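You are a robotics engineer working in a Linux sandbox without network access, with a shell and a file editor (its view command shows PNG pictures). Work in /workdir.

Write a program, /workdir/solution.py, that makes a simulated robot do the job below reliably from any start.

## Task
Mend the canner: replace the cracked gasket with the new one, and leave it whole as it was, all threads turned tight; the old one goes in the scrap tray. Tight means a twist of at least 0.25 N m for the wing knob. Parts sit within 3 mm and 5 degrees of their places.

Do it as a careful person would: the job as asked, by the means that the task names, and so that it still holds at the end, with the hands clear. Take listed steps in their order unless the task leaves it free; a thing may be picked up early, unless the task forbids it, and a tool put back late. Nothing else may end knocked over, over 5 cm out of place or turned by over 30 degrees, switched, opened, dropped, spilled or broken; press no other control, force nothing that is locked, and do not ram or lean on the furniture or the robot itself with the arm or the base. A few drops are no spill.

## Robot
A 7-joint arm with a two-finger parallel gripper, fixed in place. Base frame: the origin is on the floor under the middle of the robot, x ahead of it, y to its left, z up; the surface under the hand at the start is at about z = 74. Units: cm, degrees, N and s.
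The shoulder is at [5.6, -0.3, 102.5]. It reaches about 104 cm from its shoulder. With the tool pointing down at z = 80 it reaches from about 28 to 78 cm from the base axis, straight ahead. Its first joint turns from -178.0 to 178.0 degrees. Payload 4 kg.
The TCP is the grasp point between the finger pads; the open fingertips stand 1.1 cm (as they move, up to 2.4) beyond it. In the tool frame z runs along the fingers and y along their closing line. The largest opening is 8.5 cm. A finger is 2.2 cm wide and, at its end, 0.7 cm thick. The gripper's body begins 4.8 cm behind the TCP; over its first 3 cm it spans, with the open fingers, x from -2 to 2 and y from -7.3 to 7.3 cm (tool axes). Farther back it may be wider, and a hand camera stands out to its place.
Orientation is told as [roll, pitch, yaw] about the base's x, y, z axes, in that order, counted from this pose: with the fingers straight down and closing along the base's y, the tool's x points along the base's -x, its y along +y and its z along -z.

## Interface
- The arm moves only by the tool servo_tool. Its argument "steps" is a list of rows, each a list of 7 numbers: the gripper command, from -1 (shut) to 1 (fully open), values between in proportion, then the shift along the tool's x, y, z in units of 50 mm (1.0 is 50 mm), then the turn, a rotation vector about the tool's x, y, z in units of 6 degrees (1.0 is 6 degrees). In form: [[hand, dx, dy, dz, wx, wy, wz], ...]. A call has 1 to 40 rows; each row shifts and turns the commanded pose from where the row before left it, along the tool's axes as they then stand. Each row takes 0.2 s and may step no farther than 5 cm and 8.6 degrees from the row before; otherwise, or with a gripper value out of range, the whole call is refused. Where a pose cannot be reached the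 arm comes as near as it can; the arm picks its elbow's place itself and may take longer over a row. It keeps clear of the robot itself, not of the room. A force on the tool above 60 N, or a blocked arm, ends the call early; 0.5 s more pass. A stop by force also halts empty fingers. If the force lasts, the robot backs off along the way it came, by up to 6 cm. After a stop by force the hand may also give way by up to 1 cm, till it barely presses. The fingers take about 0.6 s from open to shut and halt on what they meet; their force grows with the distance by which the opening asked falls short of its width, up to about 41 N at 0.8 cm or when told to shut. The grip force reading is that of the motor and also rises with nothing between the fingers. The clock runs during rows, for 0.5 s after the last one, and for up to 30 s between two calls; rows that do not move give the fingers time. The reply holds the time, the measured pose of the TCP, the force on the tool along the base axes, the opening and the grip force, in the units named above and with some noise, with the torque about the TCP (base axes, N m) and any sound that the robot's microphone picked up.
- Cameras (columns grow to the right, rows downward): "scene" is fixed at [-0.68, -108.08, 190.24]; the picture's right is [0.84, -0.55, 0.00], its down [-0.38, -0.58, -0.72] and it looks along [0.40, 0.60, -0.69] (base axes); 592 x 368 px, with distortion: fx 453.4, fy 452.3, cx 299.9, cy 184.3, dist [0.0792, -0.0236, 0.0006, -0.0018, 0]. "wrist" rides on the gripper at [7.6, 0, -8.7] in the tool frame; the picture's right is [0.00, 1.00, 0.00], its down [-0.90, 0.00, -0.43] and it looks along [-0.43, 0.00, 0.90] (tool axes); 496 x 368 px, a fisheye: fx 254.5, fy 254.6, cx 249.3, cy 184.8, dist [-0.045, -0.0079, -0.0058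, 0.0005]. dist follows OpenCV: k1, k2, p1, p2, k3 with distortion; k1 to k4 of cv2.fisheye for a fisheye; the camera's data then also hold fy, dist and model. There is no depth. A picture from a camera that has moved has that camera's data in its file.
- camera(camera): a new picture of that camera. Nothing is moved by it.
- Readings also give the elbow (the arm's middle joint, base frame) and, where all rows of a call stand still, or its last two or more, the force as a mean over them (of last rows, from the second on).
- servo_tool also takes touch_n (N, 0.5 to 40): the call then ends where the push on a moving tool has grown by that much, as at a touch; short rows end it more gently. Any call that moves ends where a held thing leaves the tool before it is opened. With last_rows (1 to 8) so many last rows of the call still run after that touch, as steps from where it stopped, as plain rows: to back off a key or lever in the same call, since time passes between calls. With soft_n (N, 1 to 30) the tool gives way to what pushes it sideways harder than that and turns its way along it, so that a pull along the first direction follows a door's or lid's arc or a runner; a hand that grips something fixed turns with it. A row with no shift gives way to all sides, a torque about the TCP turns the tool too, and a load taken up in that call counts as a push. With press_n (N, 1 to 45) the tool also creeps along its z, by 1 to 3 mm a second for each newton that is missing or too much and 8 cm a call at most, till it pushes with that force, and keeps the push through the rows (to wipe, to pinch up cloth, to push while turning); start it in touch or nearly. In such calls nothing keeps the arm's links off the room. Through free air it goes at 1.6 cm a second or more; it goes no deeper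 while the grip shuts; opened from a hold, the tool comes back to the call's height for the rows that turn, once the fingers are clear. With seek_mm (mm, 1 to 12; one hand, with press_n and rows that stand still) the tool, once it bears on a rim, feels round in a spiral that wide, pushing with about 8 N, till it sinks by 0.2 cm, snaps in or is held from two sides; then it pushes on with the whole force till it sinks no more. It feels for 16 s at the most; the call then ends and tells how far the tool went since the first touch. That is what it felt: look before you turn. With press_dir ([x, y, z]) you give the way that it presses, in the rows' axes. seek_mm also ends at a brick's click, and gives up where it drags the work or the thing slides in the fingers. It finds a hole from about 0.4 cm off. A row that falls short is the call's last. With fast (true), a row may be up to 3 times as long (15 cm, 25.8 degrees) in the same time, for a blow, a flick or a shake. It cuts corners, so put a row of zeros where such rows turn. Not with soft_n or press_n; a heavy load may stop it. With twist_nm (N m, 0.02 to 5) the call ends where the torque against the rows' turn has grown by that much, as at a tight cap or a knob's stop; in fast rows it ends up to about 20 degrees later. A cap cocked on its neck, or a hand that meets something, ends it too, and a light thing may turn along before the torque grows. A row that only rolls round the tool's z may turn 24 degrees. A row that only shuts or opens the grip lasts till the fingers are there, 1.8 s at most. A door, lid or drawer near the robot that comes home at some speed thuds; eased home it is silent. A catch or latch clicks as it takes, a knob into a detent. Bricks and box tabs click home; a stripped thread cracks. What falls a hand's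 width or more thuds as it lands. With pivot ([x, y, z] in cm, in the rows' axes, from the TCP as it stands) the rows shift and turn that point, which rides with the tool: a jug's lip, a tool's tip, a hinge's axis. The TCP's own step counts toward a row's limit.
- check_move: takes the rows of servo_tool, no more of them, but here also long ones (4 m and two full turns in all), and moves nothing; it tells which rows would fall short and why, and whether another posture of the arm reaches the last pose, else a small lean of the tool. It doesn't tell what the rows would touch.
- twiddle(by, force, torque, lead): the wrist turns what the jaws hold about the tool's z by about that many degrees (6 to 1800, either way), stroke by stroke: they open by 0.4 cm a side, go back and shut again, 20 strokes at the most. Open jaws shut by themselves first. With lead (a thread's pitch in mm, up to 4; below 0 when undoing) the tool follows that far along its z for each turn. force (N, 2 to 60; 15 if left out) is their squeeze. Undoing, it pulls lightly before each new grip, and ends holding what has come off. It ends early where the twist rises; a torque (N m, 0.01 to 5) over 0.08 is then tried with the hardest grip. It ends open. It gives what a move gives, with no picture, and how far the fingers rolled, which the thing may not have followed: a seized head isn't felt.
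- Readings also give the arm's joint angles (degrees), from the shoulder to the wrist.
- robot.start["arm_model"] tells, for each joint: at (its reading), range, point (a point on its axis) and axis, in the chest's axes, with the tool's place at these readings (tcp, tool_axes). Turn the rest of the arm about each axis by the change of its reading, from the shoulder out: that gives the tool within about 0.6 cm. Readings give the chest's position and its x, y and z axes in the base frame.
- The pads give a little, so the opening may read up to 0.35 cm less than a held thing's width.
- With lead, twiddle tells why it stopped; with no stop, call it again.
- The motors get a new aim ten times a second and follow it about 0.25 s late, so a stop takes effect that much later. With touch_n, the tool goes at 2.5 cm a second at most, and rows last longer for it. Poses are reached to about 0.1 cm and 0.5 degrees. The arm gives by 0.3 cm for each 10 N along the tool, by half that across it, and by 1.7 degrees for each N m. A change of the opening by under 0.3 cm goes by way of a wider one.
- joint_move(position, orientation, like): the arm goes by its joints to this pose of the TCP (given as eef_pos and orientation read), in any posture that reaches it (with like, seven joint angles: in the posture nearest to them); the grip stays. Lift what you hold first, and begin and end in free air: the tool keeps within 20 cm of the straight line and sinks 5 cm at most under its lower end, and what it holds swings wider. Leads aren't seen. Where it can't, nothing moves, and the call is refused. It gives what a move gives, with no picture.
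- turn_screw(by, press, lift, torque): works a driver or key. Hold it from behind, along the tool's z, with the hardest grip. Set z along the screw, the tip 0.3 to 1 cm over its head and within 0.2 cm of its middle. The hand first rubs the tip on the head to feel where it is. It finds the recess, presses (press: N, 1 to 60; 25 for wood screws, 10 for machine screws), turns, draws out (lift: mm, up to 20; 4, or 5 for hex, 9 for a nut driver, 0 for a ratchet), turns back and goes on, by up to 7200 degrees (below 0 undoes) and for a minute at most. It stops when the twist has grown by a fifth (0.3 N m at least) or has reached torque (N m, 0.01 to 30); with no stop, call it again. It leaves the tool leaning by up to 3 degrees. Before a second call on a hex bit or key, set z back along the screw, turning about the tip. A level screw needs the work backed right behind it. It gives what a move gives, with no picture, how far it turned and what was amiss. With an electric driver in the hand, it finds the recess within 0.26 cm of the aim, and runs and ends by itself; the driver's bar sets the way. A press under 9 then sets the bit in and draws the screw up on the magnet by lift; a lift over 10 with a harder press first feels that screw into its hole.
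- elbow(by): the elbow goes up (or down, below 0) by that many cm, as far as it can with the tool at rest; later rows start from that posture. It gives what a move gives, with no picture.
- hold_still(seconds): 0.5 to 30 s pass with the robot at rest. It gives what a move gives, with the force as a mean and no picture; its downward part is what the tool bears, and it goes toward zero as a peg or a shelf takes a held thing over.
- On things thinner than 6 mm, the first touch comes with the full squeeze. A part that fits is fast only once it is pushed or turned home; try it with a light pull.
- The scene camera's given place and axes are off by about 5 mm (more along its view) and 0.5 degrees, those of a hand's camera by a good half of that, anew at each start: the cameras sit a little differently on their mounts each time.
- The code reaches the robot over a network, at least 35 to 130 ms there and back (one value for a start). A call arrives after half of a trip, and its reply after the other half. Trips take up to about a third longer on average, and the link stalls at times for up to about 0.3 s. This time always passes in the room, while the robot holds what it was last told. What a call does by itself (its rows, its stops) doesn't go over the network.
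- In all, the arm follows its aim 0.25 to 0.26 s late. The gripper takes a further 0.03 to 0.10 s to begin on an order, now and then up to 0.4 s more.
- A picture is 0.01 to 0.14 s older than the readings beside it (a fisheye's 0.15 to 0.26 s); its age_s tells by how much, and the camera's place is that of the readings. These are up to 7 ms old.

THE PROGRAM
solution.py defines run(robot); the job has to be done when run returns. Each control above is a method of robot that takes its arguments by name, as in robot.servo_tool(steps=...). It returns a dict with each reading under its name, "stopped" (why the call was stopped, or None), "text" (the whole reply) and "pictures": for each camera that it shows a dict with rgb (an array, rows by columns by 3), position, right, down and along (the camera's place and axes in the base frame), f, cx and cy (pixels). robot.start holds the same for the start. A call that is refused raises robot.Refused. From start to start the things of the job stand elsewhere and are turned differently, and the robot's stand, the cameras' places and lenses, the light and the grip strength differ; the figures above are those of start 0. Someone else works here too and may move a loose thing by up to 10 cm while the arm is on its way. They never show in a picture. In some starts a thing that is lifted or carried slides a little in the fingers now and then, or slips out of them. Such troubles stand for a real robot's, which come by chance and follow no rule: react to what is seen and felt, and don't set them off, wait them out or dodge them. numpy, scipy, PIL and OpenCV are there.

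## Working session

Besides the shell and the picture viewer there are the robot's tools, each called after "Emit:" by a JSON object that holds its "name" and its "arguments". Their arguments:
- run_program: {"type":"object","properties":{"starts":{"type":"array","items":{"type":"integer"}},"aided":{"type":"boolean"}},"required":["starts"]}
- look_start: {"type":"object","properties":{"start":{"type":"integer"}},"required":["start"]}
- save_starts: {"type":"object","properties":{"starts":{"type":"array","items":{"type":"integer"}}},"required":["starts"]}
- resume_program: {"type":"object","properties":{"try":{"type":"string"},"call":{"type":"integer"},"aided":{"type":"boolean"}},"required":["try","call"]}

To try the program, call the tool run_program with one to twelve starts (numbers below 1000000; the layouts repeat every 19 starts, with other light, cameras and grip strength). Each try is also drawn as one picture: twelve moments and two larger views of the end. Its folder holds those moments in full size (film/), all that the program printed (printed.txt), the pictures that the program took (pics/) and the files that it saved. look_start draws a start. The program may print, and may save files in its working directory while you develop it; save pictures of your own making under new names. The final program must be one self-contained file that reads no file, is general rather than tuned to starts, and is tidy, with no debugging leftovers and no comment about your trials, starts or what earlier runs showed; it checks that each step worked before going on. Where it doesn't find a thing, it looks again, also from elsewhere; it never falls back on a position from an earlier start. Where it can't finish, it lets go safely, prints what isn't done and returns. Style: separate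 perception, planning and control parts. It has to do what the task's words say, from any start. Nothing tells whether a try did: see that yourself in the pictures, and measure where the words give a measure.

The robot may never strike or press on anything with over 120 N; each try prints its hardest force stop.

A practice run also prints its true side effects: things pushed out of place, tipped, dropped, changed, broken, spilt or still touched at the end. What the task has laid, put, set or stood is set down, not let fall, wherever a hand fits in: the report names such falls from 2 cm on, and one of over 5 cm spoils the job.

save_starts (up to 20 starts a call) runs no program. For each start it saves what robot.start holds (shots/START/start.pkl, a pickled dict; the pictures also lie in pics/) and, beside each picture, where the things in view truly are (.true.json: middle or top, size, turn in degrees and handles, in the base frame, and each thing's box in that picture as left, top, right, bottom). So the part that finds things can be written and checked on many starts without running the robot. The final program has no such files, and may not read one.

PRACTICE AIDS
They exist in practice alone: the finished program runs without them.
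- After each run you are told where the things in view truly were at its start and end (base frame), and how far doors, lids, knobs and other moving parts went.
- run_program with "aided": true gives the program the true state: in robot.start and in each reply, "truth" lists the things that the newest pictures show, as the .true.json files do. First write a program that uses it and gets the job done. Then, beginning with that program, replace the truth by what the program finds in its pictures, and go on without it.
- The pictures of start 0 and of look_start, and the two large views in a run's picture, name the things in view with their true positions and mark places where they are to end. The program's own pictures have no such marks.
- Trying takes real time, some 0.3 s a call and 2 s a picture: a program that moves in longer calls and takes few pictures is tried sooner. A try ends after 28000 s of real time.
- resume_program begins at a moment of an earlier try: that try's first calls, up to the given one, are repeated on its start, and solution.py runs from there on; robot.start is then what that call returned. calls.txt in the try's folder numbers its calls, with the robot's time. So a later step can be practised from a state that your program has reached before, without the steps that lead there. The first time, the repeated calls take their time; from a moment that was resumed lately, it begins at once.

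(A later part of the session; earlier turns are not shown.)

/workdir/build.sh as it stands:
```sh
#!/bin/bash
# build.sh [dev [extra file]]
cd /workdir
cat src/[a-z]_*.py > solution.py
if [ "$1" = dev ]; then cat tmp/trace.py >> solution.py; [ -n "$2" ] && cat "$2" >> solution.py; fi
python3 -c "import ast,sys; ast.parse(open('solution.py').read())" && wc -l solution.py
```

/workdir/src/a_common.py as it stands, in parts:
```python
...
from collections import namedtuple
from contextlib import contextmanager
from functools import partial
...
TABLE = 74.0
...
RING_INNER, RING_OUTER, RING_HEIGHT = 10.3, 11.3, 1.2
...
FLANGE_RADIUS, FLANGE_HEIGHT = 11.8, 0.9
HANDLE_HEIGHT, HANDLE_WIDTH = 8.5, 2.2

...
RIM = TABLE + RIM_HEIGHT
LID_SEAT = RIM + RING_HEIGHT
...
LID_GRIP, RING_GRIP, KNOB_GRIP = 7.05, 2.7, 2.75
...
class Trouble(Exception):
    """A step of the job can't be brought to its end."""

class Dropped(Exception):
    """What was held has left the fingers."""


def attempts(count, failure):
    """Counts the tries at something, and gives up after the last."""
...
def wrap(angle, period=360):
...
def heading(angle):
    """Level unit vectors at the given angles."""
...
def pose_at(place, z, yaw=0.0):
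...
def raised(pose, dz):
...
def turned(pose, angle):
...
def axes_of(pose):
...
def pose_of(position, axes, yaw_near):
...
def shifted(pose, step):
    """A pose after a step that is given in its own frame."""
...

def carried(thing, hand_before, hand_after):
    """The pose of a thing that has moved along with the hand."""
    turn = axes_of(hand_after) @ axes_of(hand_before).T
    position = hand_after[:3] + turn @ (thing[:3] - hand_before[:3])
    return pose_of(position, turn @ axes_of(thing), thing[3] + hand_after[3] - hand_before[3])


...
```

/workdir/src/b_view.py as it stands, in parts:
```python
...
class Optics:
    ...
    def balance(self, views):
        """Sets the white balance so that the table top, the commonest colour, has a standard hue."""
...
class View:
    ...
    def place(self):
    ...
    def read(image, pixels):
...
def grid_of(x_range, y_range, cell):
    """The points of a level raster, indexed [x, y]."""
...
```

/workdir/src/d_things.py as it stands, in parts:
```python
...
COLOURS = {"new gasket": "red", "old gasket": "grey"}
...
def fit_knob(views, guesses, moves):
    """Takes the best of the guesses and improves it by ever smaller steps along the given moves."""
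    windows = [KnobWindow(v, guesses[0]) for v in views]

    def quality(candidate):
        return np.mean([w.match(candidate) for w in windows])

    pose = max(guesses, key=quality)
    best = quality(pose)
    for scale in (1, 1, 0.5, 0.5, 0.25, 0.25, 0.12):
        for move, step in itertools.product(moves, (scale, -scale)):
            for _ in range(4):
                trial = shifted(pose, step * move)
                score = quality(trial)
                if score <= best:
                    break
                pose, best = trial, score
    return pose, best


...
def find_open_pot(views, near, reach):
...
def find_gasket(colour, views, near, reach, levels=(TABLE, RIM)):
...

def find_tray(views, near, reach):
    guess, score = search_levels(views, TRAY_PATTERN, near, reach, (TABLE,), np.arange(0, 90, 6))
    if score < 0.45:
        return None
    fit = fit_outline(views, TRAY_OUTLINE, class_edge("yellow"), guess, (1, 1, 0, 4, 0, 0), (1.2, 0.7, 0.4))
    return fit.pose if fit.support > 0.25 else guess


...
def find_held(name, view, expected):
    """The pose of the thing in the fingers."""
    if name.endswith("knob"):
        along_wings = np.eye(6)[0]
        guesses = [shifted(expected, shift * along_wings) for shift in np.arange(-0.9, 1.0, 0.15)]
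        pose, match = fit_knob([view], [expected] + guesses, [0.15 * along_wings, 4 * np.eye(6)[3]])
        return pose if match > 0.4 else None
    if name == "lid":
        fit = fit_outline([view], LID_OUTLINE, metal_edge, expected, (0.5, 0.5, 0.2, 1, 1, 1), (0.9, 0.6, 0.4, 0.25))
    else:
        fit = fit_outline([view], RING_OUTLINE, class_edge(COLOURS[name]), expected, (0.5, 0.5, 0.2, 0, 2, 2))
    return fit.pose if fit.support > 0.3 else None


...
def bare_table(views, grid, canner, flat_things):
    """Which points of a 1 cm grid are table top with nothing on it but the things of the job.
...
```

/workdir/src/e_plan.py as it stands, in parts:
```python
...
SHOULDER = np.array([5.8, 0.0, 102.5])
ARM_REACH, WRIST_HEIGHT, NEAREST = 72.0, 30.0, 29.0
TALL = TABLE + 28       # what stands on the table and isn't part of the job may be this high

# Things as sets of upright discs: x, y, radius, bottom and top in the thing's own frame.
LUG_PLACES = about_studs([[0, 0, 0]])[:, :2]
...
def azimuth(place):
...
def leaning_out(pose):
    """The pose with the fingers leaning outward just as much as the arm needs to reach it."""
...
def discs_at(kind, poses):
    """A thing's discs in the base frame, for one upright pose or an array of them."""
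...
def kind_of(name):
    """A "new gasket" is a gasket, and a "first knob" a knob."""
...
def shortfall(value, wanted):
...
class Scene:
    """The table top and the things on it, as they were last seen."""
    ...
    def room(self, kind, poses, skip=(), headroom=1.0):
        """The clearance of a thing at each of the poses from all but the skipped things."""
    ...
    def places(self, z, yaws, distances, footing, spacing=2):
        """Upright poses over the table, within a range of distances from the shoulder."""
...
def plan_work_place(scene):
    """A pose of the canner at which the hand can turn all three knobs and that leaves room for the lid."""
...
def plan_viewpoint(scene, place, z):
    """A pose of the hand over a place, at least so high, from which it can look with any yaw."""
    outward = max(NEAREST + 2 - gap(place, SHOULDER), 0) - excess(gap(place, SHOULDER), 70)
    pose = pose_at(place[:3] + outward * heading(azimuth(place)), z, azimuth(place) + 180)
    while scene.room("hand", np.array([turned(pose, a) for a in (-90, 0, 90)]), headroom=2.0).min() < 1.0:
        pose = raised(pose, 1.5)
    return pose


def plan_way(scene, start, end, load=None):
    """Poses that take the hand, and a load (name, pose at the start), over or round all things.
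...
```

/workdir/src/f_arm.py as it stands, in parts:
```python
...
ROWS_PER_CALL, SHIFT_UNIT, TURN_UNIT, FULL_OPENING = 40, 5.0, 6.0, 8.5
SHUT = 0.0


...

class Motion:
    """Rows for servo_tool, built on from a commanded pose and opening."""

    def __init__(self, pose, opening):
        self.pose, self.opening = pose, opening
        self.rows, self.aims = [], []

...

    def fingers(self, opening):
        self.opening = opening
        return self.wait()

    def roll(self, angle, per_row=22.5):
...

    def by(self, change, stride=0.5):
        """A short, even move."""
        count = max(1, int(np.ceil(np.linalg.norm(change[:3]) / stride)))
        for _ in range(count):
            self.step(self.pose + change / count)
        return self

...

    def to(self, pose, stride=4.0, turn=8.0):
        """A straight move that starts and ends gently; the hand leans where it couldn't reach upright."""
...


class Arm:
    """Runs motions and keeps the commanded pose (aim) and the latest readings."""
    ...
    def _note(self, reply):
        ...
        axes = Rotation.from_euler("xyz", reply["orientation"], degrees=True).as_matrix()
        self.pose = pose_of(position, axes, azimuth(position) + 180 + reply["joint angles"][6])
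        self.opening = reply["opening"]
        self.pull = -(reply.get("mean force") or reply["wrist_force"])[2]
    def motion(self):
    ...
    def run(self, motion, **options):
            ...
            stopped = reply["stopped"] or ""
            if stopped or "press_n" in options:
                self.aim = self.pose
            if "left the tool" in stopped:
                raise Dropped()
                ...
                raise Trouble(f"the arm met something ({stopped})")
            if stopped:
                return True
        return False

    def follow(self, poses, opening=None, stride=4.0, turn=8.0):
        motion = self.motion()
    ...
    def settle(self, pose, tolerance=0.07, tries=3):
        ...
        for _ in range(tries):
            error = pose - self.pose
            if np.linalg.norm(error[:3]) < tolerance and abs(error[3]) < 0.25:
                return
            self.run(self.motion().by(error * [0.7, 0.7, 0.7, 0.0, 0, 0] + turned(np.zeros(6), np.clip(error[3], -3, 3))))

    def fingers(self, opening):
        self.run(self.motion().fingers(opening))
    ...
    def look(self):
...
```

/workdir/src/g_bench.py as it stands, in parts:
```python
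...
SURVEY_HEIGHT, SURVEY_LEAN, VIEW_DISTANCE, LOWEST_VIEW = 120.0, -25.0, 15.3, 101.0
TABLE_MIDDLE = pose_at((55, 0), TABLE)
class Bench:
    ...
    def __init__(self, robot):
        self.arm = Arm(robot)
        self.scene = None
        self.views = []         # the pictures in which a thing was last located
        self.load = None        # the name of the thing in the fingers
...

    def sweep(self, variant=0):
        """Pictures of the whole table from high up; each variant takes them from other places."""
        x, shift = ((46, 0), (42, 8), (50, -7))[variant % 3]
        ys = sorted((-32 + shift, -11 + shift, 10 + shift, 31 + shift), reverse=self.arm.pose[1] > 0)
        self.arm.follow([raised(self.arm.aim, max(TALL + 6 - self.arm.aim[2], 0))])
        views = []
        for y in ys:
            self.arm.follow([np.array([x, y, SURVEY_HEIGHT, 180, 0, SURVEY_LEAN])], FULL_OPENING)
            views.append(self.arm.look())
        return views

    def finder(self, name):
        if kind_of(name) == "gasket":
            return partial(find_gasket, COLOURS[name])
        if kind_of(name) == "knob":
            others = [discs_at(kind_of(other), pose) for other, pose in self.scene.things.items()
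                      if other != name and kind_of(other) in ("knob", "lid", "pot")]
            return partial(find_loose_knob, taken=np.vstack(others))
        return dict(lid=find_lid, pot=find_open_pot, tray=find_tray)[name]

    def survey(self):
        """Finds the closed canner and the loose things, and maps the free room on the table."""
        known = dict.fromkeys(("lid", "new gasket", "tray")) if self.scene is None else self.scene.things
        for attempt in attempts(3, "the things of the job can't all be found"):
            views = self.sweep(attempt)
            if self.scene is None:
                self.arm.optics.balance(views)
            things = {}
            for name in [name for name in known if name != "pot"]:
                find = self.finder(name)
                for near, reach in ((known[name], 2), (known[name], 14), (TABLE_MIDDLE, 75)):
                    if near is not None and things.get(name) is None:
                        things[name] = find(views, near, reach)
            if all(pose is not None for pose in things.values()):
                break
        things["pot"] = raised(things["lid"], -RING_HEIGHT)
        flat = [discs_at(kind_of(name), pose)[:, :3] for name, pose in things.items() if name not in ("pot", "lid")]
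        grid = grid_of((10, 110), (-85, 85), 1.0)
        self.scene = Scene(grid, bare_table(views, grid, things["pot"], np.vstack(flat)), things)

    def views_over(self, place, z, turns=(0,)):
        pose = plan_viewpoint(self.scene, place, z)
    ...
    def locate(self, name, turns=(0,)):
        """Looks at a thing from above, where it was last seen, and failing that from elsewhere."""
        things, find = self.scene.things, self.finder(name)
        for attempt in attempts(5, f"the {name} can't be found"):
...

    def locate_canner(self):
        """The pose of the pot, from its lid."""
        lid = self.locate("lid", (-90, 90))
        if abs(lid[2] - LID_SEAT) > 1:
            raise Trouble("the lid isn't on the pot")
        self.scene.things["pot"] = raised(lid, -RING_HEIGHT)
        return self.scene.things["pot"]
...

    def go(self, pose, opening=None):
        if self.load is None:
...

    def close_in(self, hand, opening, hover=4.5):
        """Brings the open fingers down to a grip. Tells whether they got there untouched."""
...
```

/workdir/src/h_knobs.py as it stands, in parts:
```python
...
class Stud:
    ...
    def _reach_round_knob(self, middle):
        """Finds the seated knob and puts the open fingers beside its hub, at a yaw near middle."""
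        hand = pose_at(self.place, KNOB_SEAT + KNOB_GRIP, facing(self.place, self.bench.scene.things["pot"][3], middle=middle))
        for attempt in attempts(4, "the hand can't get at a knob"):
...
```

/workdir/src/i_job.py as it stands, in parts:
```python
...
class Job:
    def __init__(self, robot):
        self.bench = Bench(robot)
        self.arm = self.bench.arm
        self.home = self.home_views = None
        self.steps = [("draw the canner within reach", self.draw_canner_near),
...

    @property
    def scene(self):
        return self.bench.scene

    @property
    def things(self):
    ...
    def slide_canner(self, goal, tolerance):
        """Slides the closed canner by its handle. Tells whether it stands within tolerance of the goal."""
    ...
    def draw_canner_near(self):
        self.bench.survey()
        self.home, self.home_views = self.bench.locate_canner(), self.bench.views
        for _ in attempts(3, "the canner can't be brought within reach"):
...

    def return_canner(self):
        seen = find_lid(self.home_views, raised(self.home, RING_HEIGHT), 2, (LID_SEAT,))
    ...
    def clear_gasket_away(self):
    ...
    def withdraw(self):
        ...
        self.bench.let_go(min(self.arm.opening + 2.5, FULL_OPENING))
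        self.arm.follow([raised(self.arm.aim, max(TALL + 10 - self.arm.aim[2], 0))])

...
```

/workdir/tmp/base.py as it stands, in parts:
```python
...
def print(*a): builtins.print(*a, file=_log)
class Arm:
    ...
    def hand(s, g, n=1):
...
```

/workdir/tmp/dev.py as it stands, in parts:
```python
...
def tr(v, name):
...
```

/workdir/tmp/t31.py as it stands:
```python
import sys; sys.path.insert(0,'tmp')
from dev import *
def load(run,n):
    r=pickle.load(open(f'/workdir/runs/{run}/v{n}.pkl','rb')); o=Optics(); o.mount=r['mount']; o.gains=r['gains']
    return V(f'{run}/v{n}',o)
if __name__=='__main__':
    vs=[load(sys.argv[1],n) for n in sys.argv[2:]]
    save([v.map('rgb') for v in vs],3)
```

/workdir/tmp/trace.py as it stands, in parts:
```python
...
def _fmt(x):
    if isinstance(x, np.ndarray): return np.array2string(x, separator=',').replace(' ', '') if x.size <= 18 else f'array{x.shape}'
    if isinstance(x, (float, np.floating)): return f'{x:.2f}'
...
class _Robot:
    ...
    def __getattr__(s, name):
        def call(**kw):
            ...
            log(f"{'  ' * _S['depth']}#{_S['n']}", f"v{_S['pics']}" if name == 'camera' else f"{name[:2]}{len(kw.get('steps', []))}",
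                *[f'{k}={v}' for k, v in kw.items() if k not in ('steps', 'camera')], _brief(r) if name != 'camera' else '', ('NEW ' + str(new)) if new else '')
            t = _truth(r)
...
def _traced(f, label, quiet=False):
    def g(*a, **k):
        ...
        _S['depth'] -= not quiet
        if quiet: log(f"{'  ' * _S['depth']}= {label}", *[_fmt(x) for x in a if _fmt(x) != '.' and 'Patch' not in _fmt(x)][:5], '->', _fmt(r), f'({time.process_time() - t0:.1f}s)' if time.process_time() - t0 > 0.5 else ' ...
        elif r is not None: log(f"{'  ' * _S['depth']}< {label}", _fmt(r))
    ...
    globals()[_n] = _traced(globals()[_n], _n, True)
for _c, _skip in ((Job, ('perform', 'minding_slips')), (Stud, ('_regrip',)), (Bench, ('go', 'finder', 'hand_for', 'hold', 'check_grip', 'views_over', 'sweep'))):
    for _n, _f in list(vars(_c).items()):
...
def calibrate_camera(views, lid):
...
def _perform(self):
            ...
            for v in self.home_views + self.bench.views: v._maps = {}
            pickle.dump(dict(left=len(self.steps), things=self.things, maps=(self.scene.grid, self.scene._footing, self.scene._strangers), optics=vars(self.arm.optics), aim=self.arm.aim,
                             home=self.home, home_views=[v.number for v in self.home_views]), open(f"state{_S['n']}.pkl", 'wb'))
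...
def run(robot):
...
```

Emit:
{"name": "run_program", "arguments": {"starts": [1,3], "aided": true}}

```text
start 1: the program ran to its end; ended at 33 s after 11 calls; force stops 0; side effects: none; picture: runs/018_start1/film.png
truly, at the start (base frame, cm): canner pot middle [72.4, -10.1, 82.3], turned -85.0 degrees; gasket middle [41.1, 3.5, 74.6], turned -108.0 degrees; canner lid middle [72.5, -10.0, 92.9], turned -85.0 degrees; wing knob middle [84.3, -9.0, 91.0], turned -85.0 degrees; wing knob middle [63.2, 0.8, 91.0], turned -85.0 degrees; wing knob middle [65.3, -22.4, 91.0], turned -85.0 degrees; cracked gasket middle [70.9, -10.2, 88.1], turned -85.0 degrees; canner scrap top [40.9, -54.2, 74.4], turned -87.0 degrees
truly, at the end (base frame, cm): canner pot middle [72.4, -10.1, 82.3], turned -85.0 degrees; gasket middle [41.1, 3.5, 74.6], turned -108.0 degrees; canner lid middle [72.5, -10.0, 92.9], turned -85.0 degrees; wing knob middle [84.3, -9.0, 91.0], turned -85.0 degrees; wing knob middle [63.2, 0.8, 91.0], turned -85.0 degrees; wing knob middle [65.3, -22.4, 91.0], turned -85.0 degrees; canner scrap top [40.9, -54.2, 74.4], turned -87.0 degrees
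jm 9.7 [45.96, -32.01, 120.06] [-0.1, 25.2, 179.7] [-56, 15, -8, 66, -16, 82, 48] [11.59, -9.29, 143.0] None {}
jm 12.0 [45.97, -11.02, 120.04] [0.1, 24.7, 179.9] [-28, -3, -6, 86, -10, 74, 23] [3.94, 0.55, 144.53] None {}
jm 15.0 [46.0, 10.01, 120.0] [-0.1, 24.9, 179.7] [11, -3, -8, 87, 8, 73, -20] [3.83, -0.96, 144.43] None {}
jm 17.5 [45.95, 31.07, 119.96] [0.3, 25.0, -179.9] [54, 14, 7, 68, 17, 82, -48] [12.74, 7.64, 143.46] None {}
jm 20.4 [58.02, 10.99, 103.97] [0.2, 0.0, 101.8] [12, 32, 1, 65, -1, 84, -90] [27.65, 4.42, 138.36] None {}
roll 23.7 [58.02, 10.97, 103.99] [0.2, 0.0, -77.9] [-16, 44, -63, 64, 38, 92, 65] [33.3, -8.76, 133.52] None {}
elbow 25.9 [58.0, 11.02, 104.02] [0.0, 0.0, -78.1] [0, 33, -22, 64, 12, 84, 82] [28.59, -0.42, 137.69] None {'out of reach, approached as far as the arm can': 'row 1'}
still 26.7 [58.0, 11.01, 103.99] [0.0, 0.0, -78.1] [0, 33, -22, 64, 12, 84, 82] [28.93, -0.39, 137.81] None {}
roll 29.9 [57.97, 11.07, 104.02] [-0.2, 0.0, 101.6] [43, 42, 67, 67, -38, 93, -63] [27.26, 18.53, 133.23] None {}
elbow 32.2 [57.98, 11.03, 104.04] [-0.1, 0.0, 101.9] [23, 32, 22, 66, -11, 84, -82] [26.85, 8.4, 138.34] None {'out of reach, approached as far as the arm can': 'row 1'}
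elbow 33.1 [57.97, 11.04, 104.0] [-0.1, 0.0, 101.9] [23, 32, 22, 66, -11, 84, -82] [26.64, 8.29, 137.88] None {'out of reach, approached as far as the arm can': 'row 1'}

start 3: the program ran to its end; ended at 32 s after 11 calls; force stops 0; side effects: none; picture: runs/018_start3/film.png
truly, at the start (base frame, cm): canner pot middle [73.6, -0.1, 82.3], turned -38.0 degrees; gasket middle [38.9, 17.0, 74.6], turned -97.0 degrees; canner lid middle [73.6, -0.1, 92.9], turned -38.0 degrees; wing knob middle [81.0, 9.2, 91.0], turned -38.0 degrees; wing knob middle [59.4, 0.7, 91.0], turned -38.0 degrees; wing knob middle [77.6, -13.8, 91.0], turned -38.0 degrees; cracked gasket middle [72.7, -1.3, 88.1], turned -38.0 degrees; canner scrap top [39.6, -51.9, 74.4], turned -97.0 degrees
truly, at the end (base frame, cm): canner pot middle [73.6, -0.1, 82.3], turned -38.0 degrees; gasket middle [38.9, 17.0, 74.6], turned -97.0 degrees; canner lid middle [73.6, -0.1, 92.9], turned -38.0 degrees; wing knob middle [81.0, 9.2, 91.0], turned -38.0 degrees; wing knob middle [59.4, 0.7, 91.0], turned -38.0 degrees; wing knob middle [77.6, -13.8, 91.0], turned -38.0 degrees; cracked gasket middle [72.7, -1.3, 88.1], turned -38.0 degrees; canner scrap top [39.6, -51.9, 74.4], turned -97.0 degrees
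jm 8.6 [46.03, -32.01, 120.01] [0.0, 25.0, -179.8] [-54, 15, -5, 66, -18, 82, 49] [11.98, -8.9, 143.07] None {}
jm 10.8 [45.93, -11.0, 120.04] [0.0, 25.1, 179.9] [-21, -3, 1, 87, -10, 73, 23] [3.76, -0.07, 144.75] None {}
jm 13.8 [46.0, 10.02, 119.98] [-0.2, 25.0, -179.8] [7, -3, -12, 87, 7, 73, -19] [3.68, -0.88, 144.48] None {}
jm 16.6 [45.99, 30.99, 119.99] [0.3, 24.9, 179.9] [53, 14, 6, 68, 17, 82, -48] [12.74, 7.78, 143.12] None {}
jm 19.5 [57.99, 11.02, 103.97] [-0.2, 0.1, 102.0] [12, 31, 1, 65, 0, 83, -89] [27.58, 4.0, 138.48] None {}
roll 22.9 [57.95, 11.01, 103.98] [0.2, 0.1, -77.9] [-16, 44, -63, 64, 38, 92, 64] [33.17, -8.92, 133.56] None {}
elbow 25.1 [58.03, 11.05, 104.04] [0.1, 0.1, -78.1] [0, 33, -22, 64, 12, 84, 82] [28.71, -0.41, 137.76] None {'out of reach, approached as far as the arm can': 'row 1'}
still 25.9 [58.02, 11.04, 104.02] [0.1, 0.1, -78.1] [0, 33, -22, 64, 12, 84, 82] [28.71, -0.41, 137.76] None {}
roll 29.1 [58.03, 11.07, 104.06] [-0.2, -0.1, 101.8] [43, 42, 69, 67, -39, 94, -62] [27.57, 19.07, 133.17] None {}
elbow 31.2 [58.04, 10.94, 104.07] [-0.1, -0.1, 102.0] [28, 33, 32, 66, -17, 86, -78] [26.56, 10.4, 137.62] None {'out of reach, approached as far as the arm can': 'row 1'}
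elbow 32.4 [58.05, 10.94, 104.08] [-0.1, -0.1, 102.0] [22, 32, 20, 65, -10, 84, -82] [27.11, 7.8, 138.22] None {'out of reach, approached as far as the arm can': 'row 1'}
```

```bash
cd /workdir && python3 - <<'E'
import re
def sub(path, old, new):
    s=open(path).read()
    assert s.count(old)==1, (path, old, s.count(old))
    open(path,'w').write(s.replace(old,new))

sub('src/a_common.py','''class Dropped(Exception):''','''class FellShort(Trouble):
    """The arm hasn't reached a pose."""


class Dropped(Exception):''')
sub('src/a_common.py','HANDLE_HEIGHT, HANDLE_WIDTH = 8.5, 2.2','HANDLE_HEIGHT = 8.5')

# --- arm
sub('src/f_arm.py','''    def by(self, change, stride=0.5):
        """A short, even move."""
        count = max(1, int(np.ceil(np.linalg.norm(change[:3]) / stride)))
''','''    def by(self, change, stride=0.5, turn=MOST_TURN):
        """An even move."""
        count = rows_for(change, stride, turn)
''')
s=open('src/f_arm.py').read()
a=s.index('    def to(self, pose'); b=s.index('class Arm:')
s=s[:a]+'''    def to(self, pose, stride=4.0, turn=MOST_TURN):
        """A straight move that starts and ends gently; the hand leans where it couldn't reach upright."""
        start, change = self.pose, leaning_out(pose) - self.pose
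        if np.abs(np.delete(change, 3)).max() < 1e-3:
            return self.roll(change[3], 2.5 * turn)
        lengths = np.array([0.5] + [1.0] * rows_for(change, 1.2 * stride, 1.2 * turn) + [0.5])
        for part in np.cumsum(lengths) / lengths.sum():
            self.by(leaning_out(start + part * change) - self.pose, 1.2 * stride, MOST_TURN)
        return self


'''+s[b:]
s=s.replace('''SHUT = 0.0
''','''MOST_TURN = 7.5     # in one row
SHUT = 0.0
''')
s=s.replace('''class Motion:''','''def rows_for(change, stride, turn):
    return max(1, int(np.ceil(max(np.linalg.norm(change[:3]) / stride, np.linalg.norm(change[3:]) / turn) - 1e-6)))


class Motion:''')
s=s.replace('''        self.pose = pose_of(position, axes, azimuth(position) + 180 + reply["joint angles"][6])
''','''        self.joints, self.elbow = reply["joint angles"], np.array(reply["elbow"], float)
        self.pose = pose_of(position, axes, azimuth(position) + 180 + self.joints[6])
''')
s=s.replace('''            if stopped or "press_n" in options:
                self.aim = self.pose
''','''            short = any(key.startswith("out of reach") for key in reply)
            astray = np.abs(self.aim - self.pose) > [2, 2, 2, 8, 8, 8]
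            if stopped or short or astray.any() or "press_n" in options:
                self.aim = self.pose
''')
s=s.replace('''            if stopped:
                return True
        return False
''','''            if short:
                raise FellShort("a pose is out of the arm's reach")
            if stopped:
                return True
        return False

    def swing(self, pose):
        """Goes by the joints to a pose high above the table, in the posture with most play in each joint."""
        pose = leaning_out(pose)
        angles = Rotation.from_matrix(axes_of(pose)).as_euler("xyz", degrees=True)
        posture = [azimuth(pose), 20, 0, 70, 0, 85, pose[3] - azimuth(pose) - 180]
        reply = self.robot.joint_move(position=pose[:3].tolist(), orientation=angles.tolist(),
                                      like=np.round(posture, 1).tolist())
        self._note(reply)
        if reply["stopped"]:
            self.aim = self.pose
            raise Trouble(f"the arm met something ({reply['stopped']})")
        self.aim = turned(pose, 360 * np.round((self.pose[3] - pose[3]) / 360))

    @property
    def is_wound_up(self):
        """Whether the first joint points far from the hand, so that it may run into its end."""
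        return abs(self.joints[0] - azimuth(self.pose)) > 75

    def raise_elbow(self):
        """Brings back an elbow that has wandered to one side."""
        if abs((self.elbow - SHOULDER) @ heading(azimuth(self.pose) + 90)) > 16:
            self._note(self.robot.elbow(by=20))
''')
s=s.replace('def follow(self, poses, opening=None, stride=4.0, turn=8.0):','def follow(self, poses, opening=None, stride=3.8, turn=MOST_TURN):')
s=s.replace('def to(self, pose, stride=4.0,','def to(self, pose, stride=3.8,')
a=s.index('            error = pose - self.pose'); b=s.index('    def fingers(self, opening):\n        self.run')
s=s[:a]+'''            error = pose - self.pose
            if np.linalg.norm(error[:3]) < tolerance and abs(error[3]) < 0.25:
                return
            self.run(self.motion().by(np.clip(error, -1, 1) * [0.7, 0.7, 0.7, 1, 0, 0]))

'''+s[b:]
open('src/f_arm.py','w').write(s)

# --- planning: bounded loops
sub('src/e_plan.py','''    pose = pose_at(place[:3] + outward * heading(azimuth(place)), z, azimuth(place) + 180)
    while scene.room("hand", np.array([turned(pose, a) for a in (-90, 0, 90)]), headroom=2.0).min() < 1.0:
        pose = raised(pose, 1.5)
    return pose
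''','''    for height in np.arange(z, max(z + 1, HIGH), 1.5):
        pose = pose_at(place[:3] + outward * heading(azimuth(place)), height, azimuth(place) + 180)
        if scene.room("hand", np.array([turned(pose, a) for a in (-90, 0, 90)]), headroom=2.0).min() > 1.0:
            break
    return pose
''')
sub('src/e_plan.py','''TALL = TABLE + 28       # what stands on the table and isn't part of the job may be this high
''','''TALL = TABLE + 28       # what stands on the table and isn't part of the job may be this high
HIGH = TALL + 10        # from here up the empty hand may swing freely
''')

# --- in-hand knob
sub('src/d_things.py','''        along_wings = np.eye(6)[0]
        guesses = [shifted(expected, shift * along_wings) for shift in np.arange(-0.9, 1.0, 0.15)]
        pose, match = fit_knob([view], [expected] + guesses, [0.15 * along_wings, 4 * np.eye(6)[3]])
        return pose if match > 0.4 else None
''','''        along_pads = axes_of(view.hand)[:, 0]
        guesses = [np.concatenate([expected[:3] + shift * along_pads, [yaw], expected[4:]])
                   for shift in np.arange(-0.9, 1.0, 0.15)
                   for yaw in expected[3] + wrap(view.hand[3] - expected[3], 180) + np.arange(-24, 25, 8)]
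        pose, match = fit_knob([view], guesses, [np.concatenate([0.15 * along_pads, [0, 0, 0]]), 4 * np.eye(6)[3]])
        return pose if match > 0.4 else None
''')
sub('src/d_things.py','trial = shifted(pose, step * move)','trial = pose + step * move')
sub('src/d_things.py','''def find_tray(views''','''def find_old_gasket(views, near, reach):
    """Grey on grey doesn't show: a gasket that was on the pot and isn't seen elsewhere is taken to lie on it."""
    pose = find_gasket(COLOURS["old gasket"], views, near, reach, (TABLE,))
    return find_open_pot(views, near, reach) if pose is None and near[2] > RIM - 1 else pose


def find_tray(views''')

# --- bench
s=open('src/g_bench.py').read()
a=s.index('    def sweep('); b=s.index('    def views_over(')
s=s[:a]+'''    def sweep(self, variant=0):
        """Pictures of the whole table from high up; each variant takes them from other places."""
        x, shift = ((46, 0), (42, 8), (50, -7))[variant % 3]
        self.rise(FULL_OPENING)
        views = []
        for y in sorted(np.array([-32, -11, 10, 31]) + shift, reverse=bool(self.arm.pose[1] > 0)):
            self.arm.swing(np.array([x, y, SURVEY_HEIGHT, 180, 0, SURVEY_LEAN]))
            views.append(self.arm.look())
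        return views

    def finder(self, name):
        if kind_of(name) == "knob":
            others = [discs_at(kind_of(other), pose) for other, pose in self.things.items()
                      if other != name and kind_of(other) in ("knob", "lid", "pot")]
            return partial(find_loose_knob, taken=np.vstack(others))
        return {"lid": find_lid, "pot": find_open_pot, "tray": find_tray, "old gasket": find_old_gasket,
                "new gasket": partial(find_gasket, COLOURS["new gasket"])}[name]

    def survey(self):
        """Finds the things that lie on the table, and maps the free room."""
        first = not self.things
        missing = ["lid", "new gasket", "tray"] if first else [n for n, p in self.things.items() if p[2] < RIM - 5]
        for attempt in range(3):
            self.overview = self.sweep(attempt)
            if first:
                self.arm.optics.balance(self.overview)
            for name in list(missing):
                areas = [(self.things[name], 2), (self.things[name], 14)] if name in self.things else []
                for near, reach in areas + [(TABLE_MIDDLE, 75)]:
                    pose = self.finder(name)(self.overview, near, reach)
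                    if pose is not None:
                        self.things[name] = pose
                        missing.remove(name)
                        break
            if not missing:
                break
        if first and missing:
            raise Trouble(f"the {missing[0]} can't be found")
        self.things.setdefault("pot", raised(self.things["lid"], -RING_HEIGHT))
        self.map_table()

    def map_table(self):
        flat = [discs_at(kind_of(name), pose)[:, :3] for name, pose in self.things.items() if pose[2] < RIM - 5]
        grid = grid_of((10, 110), (-85, 85), 1.0)
        self.scene = Scene(grid, bare_table(self.overview, grid, self.things["pot"], np.vstack(flat)), self.things)

'''+s[b:]
s=s.replace('''        self.scene = None
''','''        self.things = {}        # their poses, by name
        self.scene = None
        self.overview = []      # the pictures of the last survey
''')
s=s.replace('things, find = self.scene.things, self.finder(name)','things, find = self.things, self.finder(name)')
s=s.replace('self.scene.things','self.things')
s=s.replace('''    def locate_canner(self):
        """The pose of the pot, from its lid."""
        lid = self.locate("lid", (-90, 90))
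        if abs(lid[2] - LID_SEAT) > 1:
            raise Trouble("the lid isn't on the pot")
''','''    def locate_canner(self, calibrate=False):
        """The pose of the pot, from its lid."""
        lid = self.locate("lid", (-90, 90))
        if abs(lid[2] - LID_SEAT) > 1:
            raise Trouble("the lid isn't on the pot")
        if calibrate:
            more = self.views_over(lid, lid[2] + 12, (30,)) + self.views_over(lid, lid[2] + 21, (-30,))
            self.things["lid"] = lid = calibrate_camera(self.views + more, lid)
''')
a=s.index('    def go(self'); b=s.index('    def close_in(')
s=s[:a]+'''    def rise(self, opening=None):
        with suppress(FellShort):
            self.arm.follow([raised(self.arm.aim, shortfall(self.arm.aim[2], HIGH))], opening)

    def go(self, pose, opening=None):
        """Takes the hand, and its load, clear of all things to a pose."""
        for attempt in attempts(3, "the arm can't reach a place"):
            if self.load is None and (attempt or self.arm.is_wound_up or self.arm.aim[2] >= HIGH):
                self.rise()
                self.arm.swing(raised(pose, shortfall(pose[2], HIGH)))
            else:
                self.arm.raise_elbow()
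            with suppress(FellShort):
                if self.load is None:
                    return self.arm.follow(plan_way(self.scene, self.arm.aim, pose), opening)
                way = plan_way(self.scene, self.arm.aim, pose, (self.load, self.load_pose))
                return self.arm.follow(way, stride=2.8, turn=6.0)

'''+s[b:]
open('src/g_bench.py','w').write(s)
sub('src/a_common.py','from contextlib import contextmanager','from contextlib import contextmanager, suppress')

# --- job
s=open('src/i_job.py').read()
s=s.replace('''    @property
    def things(self):
        return self.bench.scene.things

''','')
s=s.replace('''        self.arm = self.bench.arm
''','''        self.arm, self.things = self.bench.arm, self.bench.things
''')
a=s.index('        self.home, self.home_views = self.bench.locate_canner()'); b=s.index('    def return_canner')
s=s[:a]+'''        self.home, self.home_views = self.bench.locate_canner(calibrate=True), self.bench.views
        self.bench.map_table()
        for _ in attempts(3, "the canner can't be brought within reach"):
            work = plan_work_place(self.scene)
            if work is None:
                self.clear_gasket_away()
            elif self.slide_canner(work, tolerance=0.9):
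                break
            self.bench.survey()
        self.bench.locate_canner(calibrate=True)

'''+s[b:]
s=s.replace("self.arm.follow([raised(self.arm.aim, max(TALL + 10 - self.arm.aim[2], 0))])","self.bench.rise()")
open('src/i_job.py','w').write(s)
s=open('src/h_knobs.py').read().replace('self.bench.scene.things','self.bench.things'); open('src/h_knobs.py','w').write(s)
s=open('tmp/trace.py').read()
s=s.replace("'views_over', 'sweep')","'views_over', 'sweep', 'rise', 'map_table')")
s=s.replace("""    if isinstance(x, np.ndarray): return np.array2string(x, separator=',').replace(' ', '')""","""    if isinstance(x, np.ndarray): return np.array2string(x, separator=',').replace(' ', '').replace('\\n', '')""")
s=s.replace("""if _fmt(x) != '.' and 'Patch' not in _fmt(x)][:5]""","""if _fmt(x) != '.' and 'Patch' not in _fmt(x)][:(1 if label == 'fit_knob' else 4)]""")
s=s.replace("*[f'{k}={v}' for k, v in kw.items() if k not in ('steps', 'camera')]","*[f'{k}={v}' for k, v in kw.items() if k not in ('steps', 'camera', 'position', 'orientation', 'like')]")
open('tmp/trace.py','w').write(s)
E
grep -n "while \|itertools.count" src/*.py; grep -n "shifted" src/*.py; ./build.sh dev && python3 tmp/names.py | head -20
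cat > tmp/t32.py <<'E'
import sys; sys.path.insert(0,'tmp')
from t31 import *
for n in (18,23,28):
    v=load('017_start4',n); e=raised(v.hand,-KNOB_GRIP); t=time.time(); p=find_held('first knob',v,e); print(e,p,tr(v,'wing knob'),time.time()-t)
E
python3 tmp/t32.py
```

```text
src/e_plan.py:191:    while open_.any() and cost[open_].min() < best_cost:
src/i_job.py:227:        while self.steps:
src/a_common.py:124:def shifted(pose, step):
1765 solution.py
unused ['_', 'os', 'shifted']
unused methods []
long lines [593, 706, 707, 1192, 1341, 1568, 1675, 1684, 1697, 1715, 1716, 1723, 1729, 1733, 1735, 1753, 1754]
[ 59.77  35.13  76.16 270.3    0.    -0.1 ] [ 59.77  35.09  76.16 242.82   0.    -0.1 ] [array([59.8, 35.1, 77.4, 68. ]), array([ 64.3,  -0.8,  91. , -32. ])] 0.08963799476623535
[ 31.93  16.75  76.12 270.3   -0.1    0.1 ] [ 31.93  16.71  76.12 243.78  -0.1    0.1 ] [array([60. , 34.9, 75.4, 68. ]), array([31.9, 16.8, 77.5, 68. ]), array([ 64.3,  -0.8,  91. , -32. ])] 0.08462309837341309
[ 58.22 -12.86  76.11 180.5    0.1    0.  ] [ 57.92 -12.86  76.11 160.5    0.1    0.  ] [array([60. , 34.9, 75.4, 68. ]), array([ 58.1, -12.9,  77.5, -21. ])] 0.0827491283416748
```

```bash
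cd /workdir && python3 - <<'E'
s=open('src/a_common.py').read()
a=s.index('def shifted'); b=s.index('def carried')
open('src/a_common.py','w').write(s[:a]+s[b:])
s=open('src/d_things.py').read()
a=s.index('        along_pads = axes_of'); b=s.index('    if name == "lid":\n        fit')
s=s[:a]+'''        along_pads, about_z = np.concatenate([axes_of(view.hand)[:, 0], np.zeros(3)]), np.eye(6)[3]
        square_on = turned(expected, wrap(view.hand[3] - expected[3], 180))
        guesses = [square_on + shift * along_pads + skew * about_z
                   for shift in np.arange(-0.9, 1.0, 0.15) for skew in range(-24, 25, 8)]
        pose, match = fit_knob([view], guesses, [0.15 * along_pads, 4 * about_z])
        return turned(pose, expected[3] - pose[3]) if match > 0.4 else None
'''+s[b:]
open('src/d_things.py','w').write(s)
E
cat > tmp/t33.py <<'E'
G={}
exec(open('/workdir/solution.py').read().split('# ---------------- development')[0],G)
globals().update({k:v for k,v in G.items() if not k.startswith('__')})
import time
rng=np.random.default_rng(0); worst=np.zeros(2); t=time.time(); n=[]
for i in range(300):
    a,b=[np.array([rng.uniform(25,90),rng.uniform(-50,50),rng.uniform(75,122),rng.uniform(0,360),0,rng.choice([0,-25])]) for _ in range(2)]
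    m=Motion(a,3).to(b); r=np.array(m.rows); n.append(len(r))
    worst=np.maximum(worst,[5*np.linalg.norm(r[:,1:4],axis=1).max(),6*np.linalg.norm(r[:,4:],axis=1).max()])
print(worst,np.mean(n),max(n),time.time()-t)
E
./build.sh dev; timeout 100 python3 tmp/t33.py; python3 tmp/t32.py
```

```text
1760 solution.py
[4.31880352 7.61460711] 31.913333333333334 78 1.0270700454711914
[ 59.77  35.13  76.16 270.3    0.    -0.1 ] [ 59.77  35.09  76.16 270.3    0.    -0.1 ] [array([59.8, 35.1, 77.4, 68. ]), array([ 64.3,  -0.8,  91. , -32. ])] 0.0892949104309082
[ 31.93  16.75  76.12 270.3   -0.1    0.1 ] [ 31.93  16.71  76.12 270.3   -0.1    0.1 ] [array([60. , 34.9, 75.4, 68. ]), array([31.9, 16.8, 77.5, 68. ]), array([ 64.3,  -0.8,  91. , -32. ])] 0.08466649055480957
[ 58.22 -12.86  76.11 180.5    0.1    0.  ] [ 57.92 -12.86  76.11 180.5    0.1    0.  ] [array([60. , 34.9, 75.4, 68. ]), array([ 58.1, -12.9,  77.5, -21. ])] 0.08261251449584961
```

Emit:
{"name": "run_program", "arguments": {"starts": [0,1,2,4], "aided": true}}

```text
start 0: the program ran to its end; ended at 536 s after 219 calls; force stops 0; side effects: canner knob1 on the floor; picture: runs/019_start0/film.png
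truly, at the start (base frame, cm): canner pot middle [75.1, -3.7, 82.3], turned -66.0 degrees; gasket middle [41.5, 3.2, 74.6], turned -163.0 degrees; canner lid middle [75.1, -3.7, 92.9], turned -66.0 degrees; wing knob middle [85.9, 1.2, 91.0], turned -66.0 degrees; wing knob middle [62.8, 3.5, 91.0], turned -66.0 degrees; wing knob middle [72.4, -17.7, 91.0], turned -66.0 degrees; cracked gasket middle [73.7, -4.3, 88.1], turned -66.0 degrees; canner scrap top [42.6, -47.9, 74.4], turned -90.0 degrees
truly, at the end (base frame, cm): canner pot middle [41.5, 31.4, 82.3], turned -67.0 degrees; gasket middle [41.5, 3.2, 74.6], turned -163.0 degrees; canner lid middle [41.5, 31.5, 92.9], turned -67.0 degrees; wing knob middle [29.9, 52.9, 75.4], turned 67.0 degrees; wing knob middle [38.6, 17.5, 91.0], turned -67.0 degrees; cracked gasket middle [40.2, 30.9, 88.1], turned -67.0 degrees; canner scrap top [42.6, -47.9, 74.4], turned -90.0 degrees
Stopped: the second knob can't be found. Not done: take the knobs off; set the lid aside; put the old gasket in the scrap tray; lay the new gasket on the pot; put the lid back on; screw the knobs back on; tighten the knobs; slide the canner back to its place.

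start 1: the program ran to its end; ended at 1361 s after 542 calls; force stops 0; side effects: none; picture: runs/019_start1/film.png
truly, at the start (base frame, cm): canner pot middle [72.4, -10.1, 82.3], turned -85.0 degrees; gasket middle [41.1, 3.5, 74.6], turned -108.0 degrees; canner lid middle [72.5, -10.0, 92.9], turned -85.0 degrees; wing knob middle [84.3, -9.0, 91.0], turned -85.0 degrees; wing knob middle [63.2, 0.8, 91.0], turned -85.0 degrees; wing knob middle [65.3, -22.4, 91.0], turned -85.0 degrees; cracked gasket middle [70.9, -10.2, 88.1], turned -85.0 degrees; canner scrap top [40.9, -54.2, 74.4], turned -87.0 degrees
truly, at the end (base frame, cm): canner pot middle [72.2, -10.2, 82.3], turned -85.0 degrees; canner lid middle [72.3, -10.2, 92.9], turned -85.0 degrees; wing knob middle [84.0, -9.2, 91.0], turned 29.0 degrees; wing knob middle [63.0, 0.6, 91.0], turned 41.0 degrees; wing knob middle [65.1, -22.5, 91.0], turned 17.0 degrees; cracked gasket middle [41.3, -54.0, 75.0], turned -104.0 degrees; canner scrap top [41.0, -54.2, 74.4], turned -87.0 degrees
The gasket is replaced, the knobs are tight and the canner is back in its place.

start 2: the program ran to its end; ended at 1427 s after 554 calls; force stops 0; side effects: none; picture: runs/019_start2/film.png
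truly, at the start (base frame, cm): canner pot middle [70.8, 17.1, 82.3], turned -95.0 degrees; gasket middle [40.8, 4.2, 74.6], turned -174.0 degrees; canner lid middle [70.9, 17.1, 92.9], turned -95.0 degrees; wing knob middle [82.7, 16.1, 91.0], turned -95.0 degrees; wing knob middle [63.6, 29.3, 91.0], turned -95.0 degrees; wing knob middle [61.7, 6.2, 91.0], turned -95.0 degrees; cracked gasket middle [69.3, 17.2, 88.1], turned -95.0 degrees; canner scrap top [39.6, -43.3, 74.4], turned -88.0 degrees
truly, at the end (base frame, cm): canner pot middle [70.9, 17.3, 82.3], turned -95.0 degrees; gasket middle [69.5, 17.3, 88.1], turned -153.0 degrees; canner lid middle [70.9, 17.2, 92.9], turned -95.0 degrees; wing knob middle [82.8, 16.2, 91.0], turned -111.0 degrees; wing knob middle [63.8, 29.5, 91.0], turned -82.0 degrees; wing knob middle [61.8, 6.4, 91.0], turned -98.0 degrees; cracked gasket middle [39.3, -43.6, 75.0], turned -164.0 degrees; canner scrap top [39.6, -43.3, 74.4], turned -88.0 degrees
The gasket is replaced, the knobs are tight and the canner is back in its place.
The hand couldn't withdraw: a pose is out of the arm's reach.

start 4: the program ran to its end; ended at 1332 s after 526 calls; force stops 0; side effects: none; picture: runs/019_start4/film.png
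truly, at the start (base frame, cm): canner pot middle [73.5, 13.4, 82.3], turned -52.0 degrees; gasket middle [39.9, 34.8, 74.6], turned 95.0 degrees; canner lid middle [73.5, 13.4, 92.9], turned -52.0 degrees; wing knob middle [82.9, 20.7, 91.0], turned -52.0 degrees; wing knob middle [59.9, 17.4, 91.0], turned -52.0 degrees; wing knob middle [74.3, -0.8, 91.0], turned -52.0 degrees; cracked gasket middle [72.3, 12.4, 88.1], turned -52.0 degrees; canner scrap top [41.4, -38.8, 74.4], turned -86.0 degrees; scrap tray middle [41.4, -38.8, 75.1], turned -86.0 degrees
truly, at the end (base frame, cm): canner pot middle [73.5, 13.3, 82.3], turned -52.0 degrees; gasket middle [72.3, 12.3, 88.1], turned 46.0 degrees; canner lid middle [73.5, 13.2, 92.9], turned -52.0 degrees; wing knob middle [82.8, 20.7, 91.0], turned 65.0 degrees; wing knob middle [59.8, 17.3, 91.0], turned 47.0 degrees; wing knob middle [74.3, -0.9, 91.0], turned 12.0 degrees; cracked gasket middle [41.6, -38.7, 75.0], turned -92.0 degrees; canner scrap top [41.3, -38.8, 74.4], turned -86.0 degrees
The gasket is replaced, the knobs are tight and the canner is back in its place.
The hand couldn't withdraw: a pose is out of the arm's reach.
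```

```bash
cd /workdir; cat > tmp/lg.sh <<'E'
#!/bin/bash
# lg.sh run from to : compact log between two patterns
sed -n "/$2/,/$3/p" /workdir/runs/$1/log.txt | grep -v "= search" | sed -e 's/ F=\[[^]]*\]\( mF\)/\1/; s/^ *//; s/ j=\[[^]]*\]//; s/STOP<stopped in row \([0-9]*\): \(.\{0,32\}\)[^>]*>/STOP<\1 \2>/; s/ NEW {.*//' | cut -c1-${W:-210}
E
chmod +x tmp/lg.sh; tmp/lg.sh 019_start0 '> stud 1' 'END' | sed 's/ T=\[[^]]*\]//' | awk '/< _is_on_thread False/{f=1} f||NR<22' | head -70
```

```text
> stud 1
> locate_canner
> locate lid [-90 90]
#121 se16 t=304.6 p=[40.05,30.95,103.87] o=[0.1,0.3,-47.9] mF=[0.08,-0.02,-0.07] w=8.53 g=0.1 
#122 v24  
TRUE pot(40.2,30.8,74.0,-66) gask(41.5,3.2,74.0,-163) lid(40.1,30.9,88.7,-66) knob(29.9,52.9,74.0,67) knob(29.4,38.7,89.6,-66) knob(38.7,17.5,89.6,-66) old(40.2,30.8,87.5,-66)
#123 se12 t=308.2 p=[40.25,30.82,104.0] o=[-0.2,0.0,132.3] mF=[0.05,-0.05,-0.37] w=8.53 g=0.0 
#124 v25  
TRUE pot(40.2,30.8,74.0,-66) gask(41.5,3.2,74.0,-163) lid(40.1,30.9,88.7,-66) knob(29.9,52.9,74.0,67) knob(29.4,38.7,89.6,-66) knob(38.7,17.5,89.6,-66) old(40.2,30.8,87.5,-66)
= fit_outline [v24 v25] Outline [40.12,30.91,88.7,-67.07,0.,0.] [1 1 0 4 0 0] -> Fit([40.13,30.95,88.7,-66.71,0.,0.] sup=0.90) 
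< locate [40.13,30.95,88.7,-66.71,0.,0.]
< locate_canner [40.13,30.95,87.5,-66.71,0.,0.]
< stud .
= plan_knob_rest second knob [29.39,38.96,89.6,0.,0.,0.] -> [20.,55.,74.,180.,0.,0.] 
> unscrew
> _reach_round_knob middle=135
#125 se12 t=312.7 p=[29.5,38.98,96.84] o=[0.0,-0.1,113.5] mF=[-0.14,0.16,0.03] w=6.45 g=0.1 
#126 v26  
TRUE pot(40.2,30.8,74.0,-66) gask(41.5,3.2,74.0,-163) lid(40.1,30.9,88.7,-66) knob(29.9,52.9,74.0,67) knob(29.4,38.7,89.6,-66) knob(38.7,17.5,89.6,-66) old(40.2,30.8,87.5,-66)
= fit_knob [v26] -> [[29.42,38.81,89.6,113.75,0.,0.] 0.76] 
> close_in [29.42,38.81,92.35,113.75,0.,0.] 6.40
< _is_on_thread False
< unscrew [29.29,38.75,91.24,328.9,0.22,-0.02]
> lift 2.00
#168 se5 t=426.6 p=[29.45,38.72,95.96] o=[0.2,0.1,-31.1] F=[0.2,0.2,0.2] w=2.21 g=40.7 
> put [20.,55.,74.,180.,0.,0.]
> bring [20.,55.,75.,180.,0.,0.]
#169 se38 t=435.5 p=[19.95,55.06,78.96] o=[-0.2,-0.1,-179.8] mF=[0.26,0.07,-0.4] w=2.21 g=40.7 
> look_at_load
#170 v27  
TRUE pot(40.1,30.8,74.0,-67) gask(41.5,3.2,74.0,-163) lid(40.1,30.9,88.7,-67) knob(29.9,52.9,74.0,67) knob(19.9,55.0,76.2,158) knob(38.6,17.5,89.6,-67) old(40.2,30.9,87.5,-67)
= fit_knob [v27] -> [[19.87,55.08,76.21,155.72,0.2,0.1] 0.76] 
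< look_at_load 0.07
#171 se5 t=437.2 p=[20.01,55.17,77.94] o=[-0.2,-0.1,-179.8] mF=[-0.16,-0.04,-0.21] w=2.21 g=41.1 
#172 se1 t=438.0 p=[20.14,54.97,77.69] o=[-0.2,-0.1,-179.8] F=[0.0,-0.3,-0.9] w=2.21 g=40.4 
#173 se1 t=438.7 p=[20.14,55.0,77.79] o=[-0.2,-0.1,179.7] F=[0.3,-0.9,-0.2] w=2.21 g=40.3 
#174 se1 t=439.5 p=[20.15,55.0,77.78] o=[-0.2,-0.1,-179.8] F=[0.2,-0.5,-1.0] w=2.21 g=40.7 
> set_down 74.00
#175 se9 touch_n=2.0 t=442.0 p=[20.1,54.93,76.3] o=[-0.2,-0.1,-179.8] F=[-0.1,0.3,0.4] w=2.21 g=40.9 STOP<9 the force on the tool changed by>
TRUE pot(40.1,30.8,74.0,-67) gask(41.5,3.2,74.0,-163) lid(40.1,30.9,88.7,-67) knob(29.9,52.9,74.0,67) knob(20.0,54.9,73.6,158) knob(38.6,17.5,89.6,-67) old(40.2,30.9,87.5,-67)
< set_down -0.45
> let_go 4.50
#176 se6 t=444.0 p=[20.0,54.91,80.79] o=[-0.2,-0.1,-179.8] F=[0.1,-0.3,0.3] w=4.53 g=0.1 heard=thud, thud
> locate second knob
#177 se30 t=450.6 p=[20.16,55.01,100.96] o=[0.0,-0.1,-104.7] mF=[-0.24,0.0,0.07] w=8.5 g=0.1 
#178 v28  
TRUE pot(40.1,30.8,74.0,-67) gask(41.5,3.2,74.0,-163) lid(40.1,30.9,88.7,-67) knob(29.9,52.9,74.0,67) knob(71.6,65.3,0.0,-171) knob(38.6,17.5,89.6,-67) old(40.2,30.9,87.5,-67)
= fit_knob [v28] -> [[13.37,46.,74.,17.5,0.,0.] 0.43] 
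= fit_knob [v28] -> [[16.52,45.65,74.,152.5,0.,0.] 0.45] 
= fit_knob [v28] -> [[18.37,43.97,74.,120.,0.,0.] 0.46] 
#179 se7 t=453.7 p=[18.45,44.15,100.89] o=[0.2,-0.2,-81.3] mF=[0.21,-0.38,0.1] w=8.5 g=0.1 
#180 v29  
TRUE pot(40.1,30.8,74.0,-67) gask(41.5,3.2,74.0,-163) lid(40.1,30.9,88.7,-67) knob(29.9,52.9,74.0,67) knob(71.6,65.3,0.0,-171) knob(38.6,17.5,89.6,-67) old(40.2,30.9,87.5,-67)
= fit_knob [v29] -> [[11.64,39.12,74.,0.,0.,0.] 0.43] 
= fit_knob [v29] -> [[14.67,37.62,74.,130.,0.,0.] 0.44] 
= fit_knob [v29] -> [[17.84,32.75,74.,68.75,0.,0.] 0.34] 
= fit_knob [v29] -> [[9.77,34.8,74.,32.5,0.,0.] 0.34] 
#181 se7 t=457.2 p=[18.35,44.14,111.86] o=[0.1,-0.2,-81.3] mF=[-0.06,0.24,0.19] w=8.5 g=0.1 
#182 jo0 t=461.6 p=[42.03,39.02,119.96] o=[0.1,25.2,-179.9] F=[0.8,0.1,-0.4] w=8.5 g=0.1 
#183 v30  
TRUE pot(40.1,30.8,74.0,-67) gask(41.5,3.2,74.0,-163) lid(40.1,30.9,88.7,-67) knob(29.9,52.9,74.0,67) knob(71.6,65.3,0.0,-171) knob(38.6,17.5,89.6,-67) old(40.2,30.9,87.5,-67)
#184 jo0 t=464.5 p=[42.0,18.0,119.99] o=[-0.1,24.7,-180.0] F=[0.9,0.3,-0.6] w=8.5 g=0.0 
#185 v31  
TRUE pot(40.1,30.8,74.0,-67) gask(41.5,3.2,74.0,-163) lid(40.1,30.9,88.7,-67) knob(29.9,52.9,74.0,67) knob(71.6,65.3,0.0,-171) knob(38.6,17.5,89.6,-67) old(40.2,30.9,87.5,-67)
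#186 jo0 t=467.6 p=[42.01,-2.97,119.97] o=[-0.3,25.0,179.8] F=[-0.6,-1.3,0.0] w=8.5 g=0.0 
#187 v32  
TRUE pot(40.1,30.8,74.0,-67) gask(41.5,3.2,74.0,-163) lid(40.1,30.9,88.7,-67) knob(29.9,52.9,74.0,67) knob(71.6,65.3,0.0,-171) knob(38.6,17.5,89.6,-67) old(40.2,30.9,87.5,-67)
#188 jo0 t=470.4 p=[42.06,-24.02,120.02] o=[-0.2,25.0,179.7] F=[0.2,0.4,-0.1] w=8.5 g=0.0 
#189 v33  
TRUE pot(40.1,30.8,74.0,-67) gask(41.5,3.2,74.0,-163) lid(40.1,30.9,88.7,-67) knob(29.9,52.9,74.0,67) knob(71.6,65.3,0.0,-171) knob(38.6,17.5,89.6,-67) old(40.2,30.9,87.5,-67)
```

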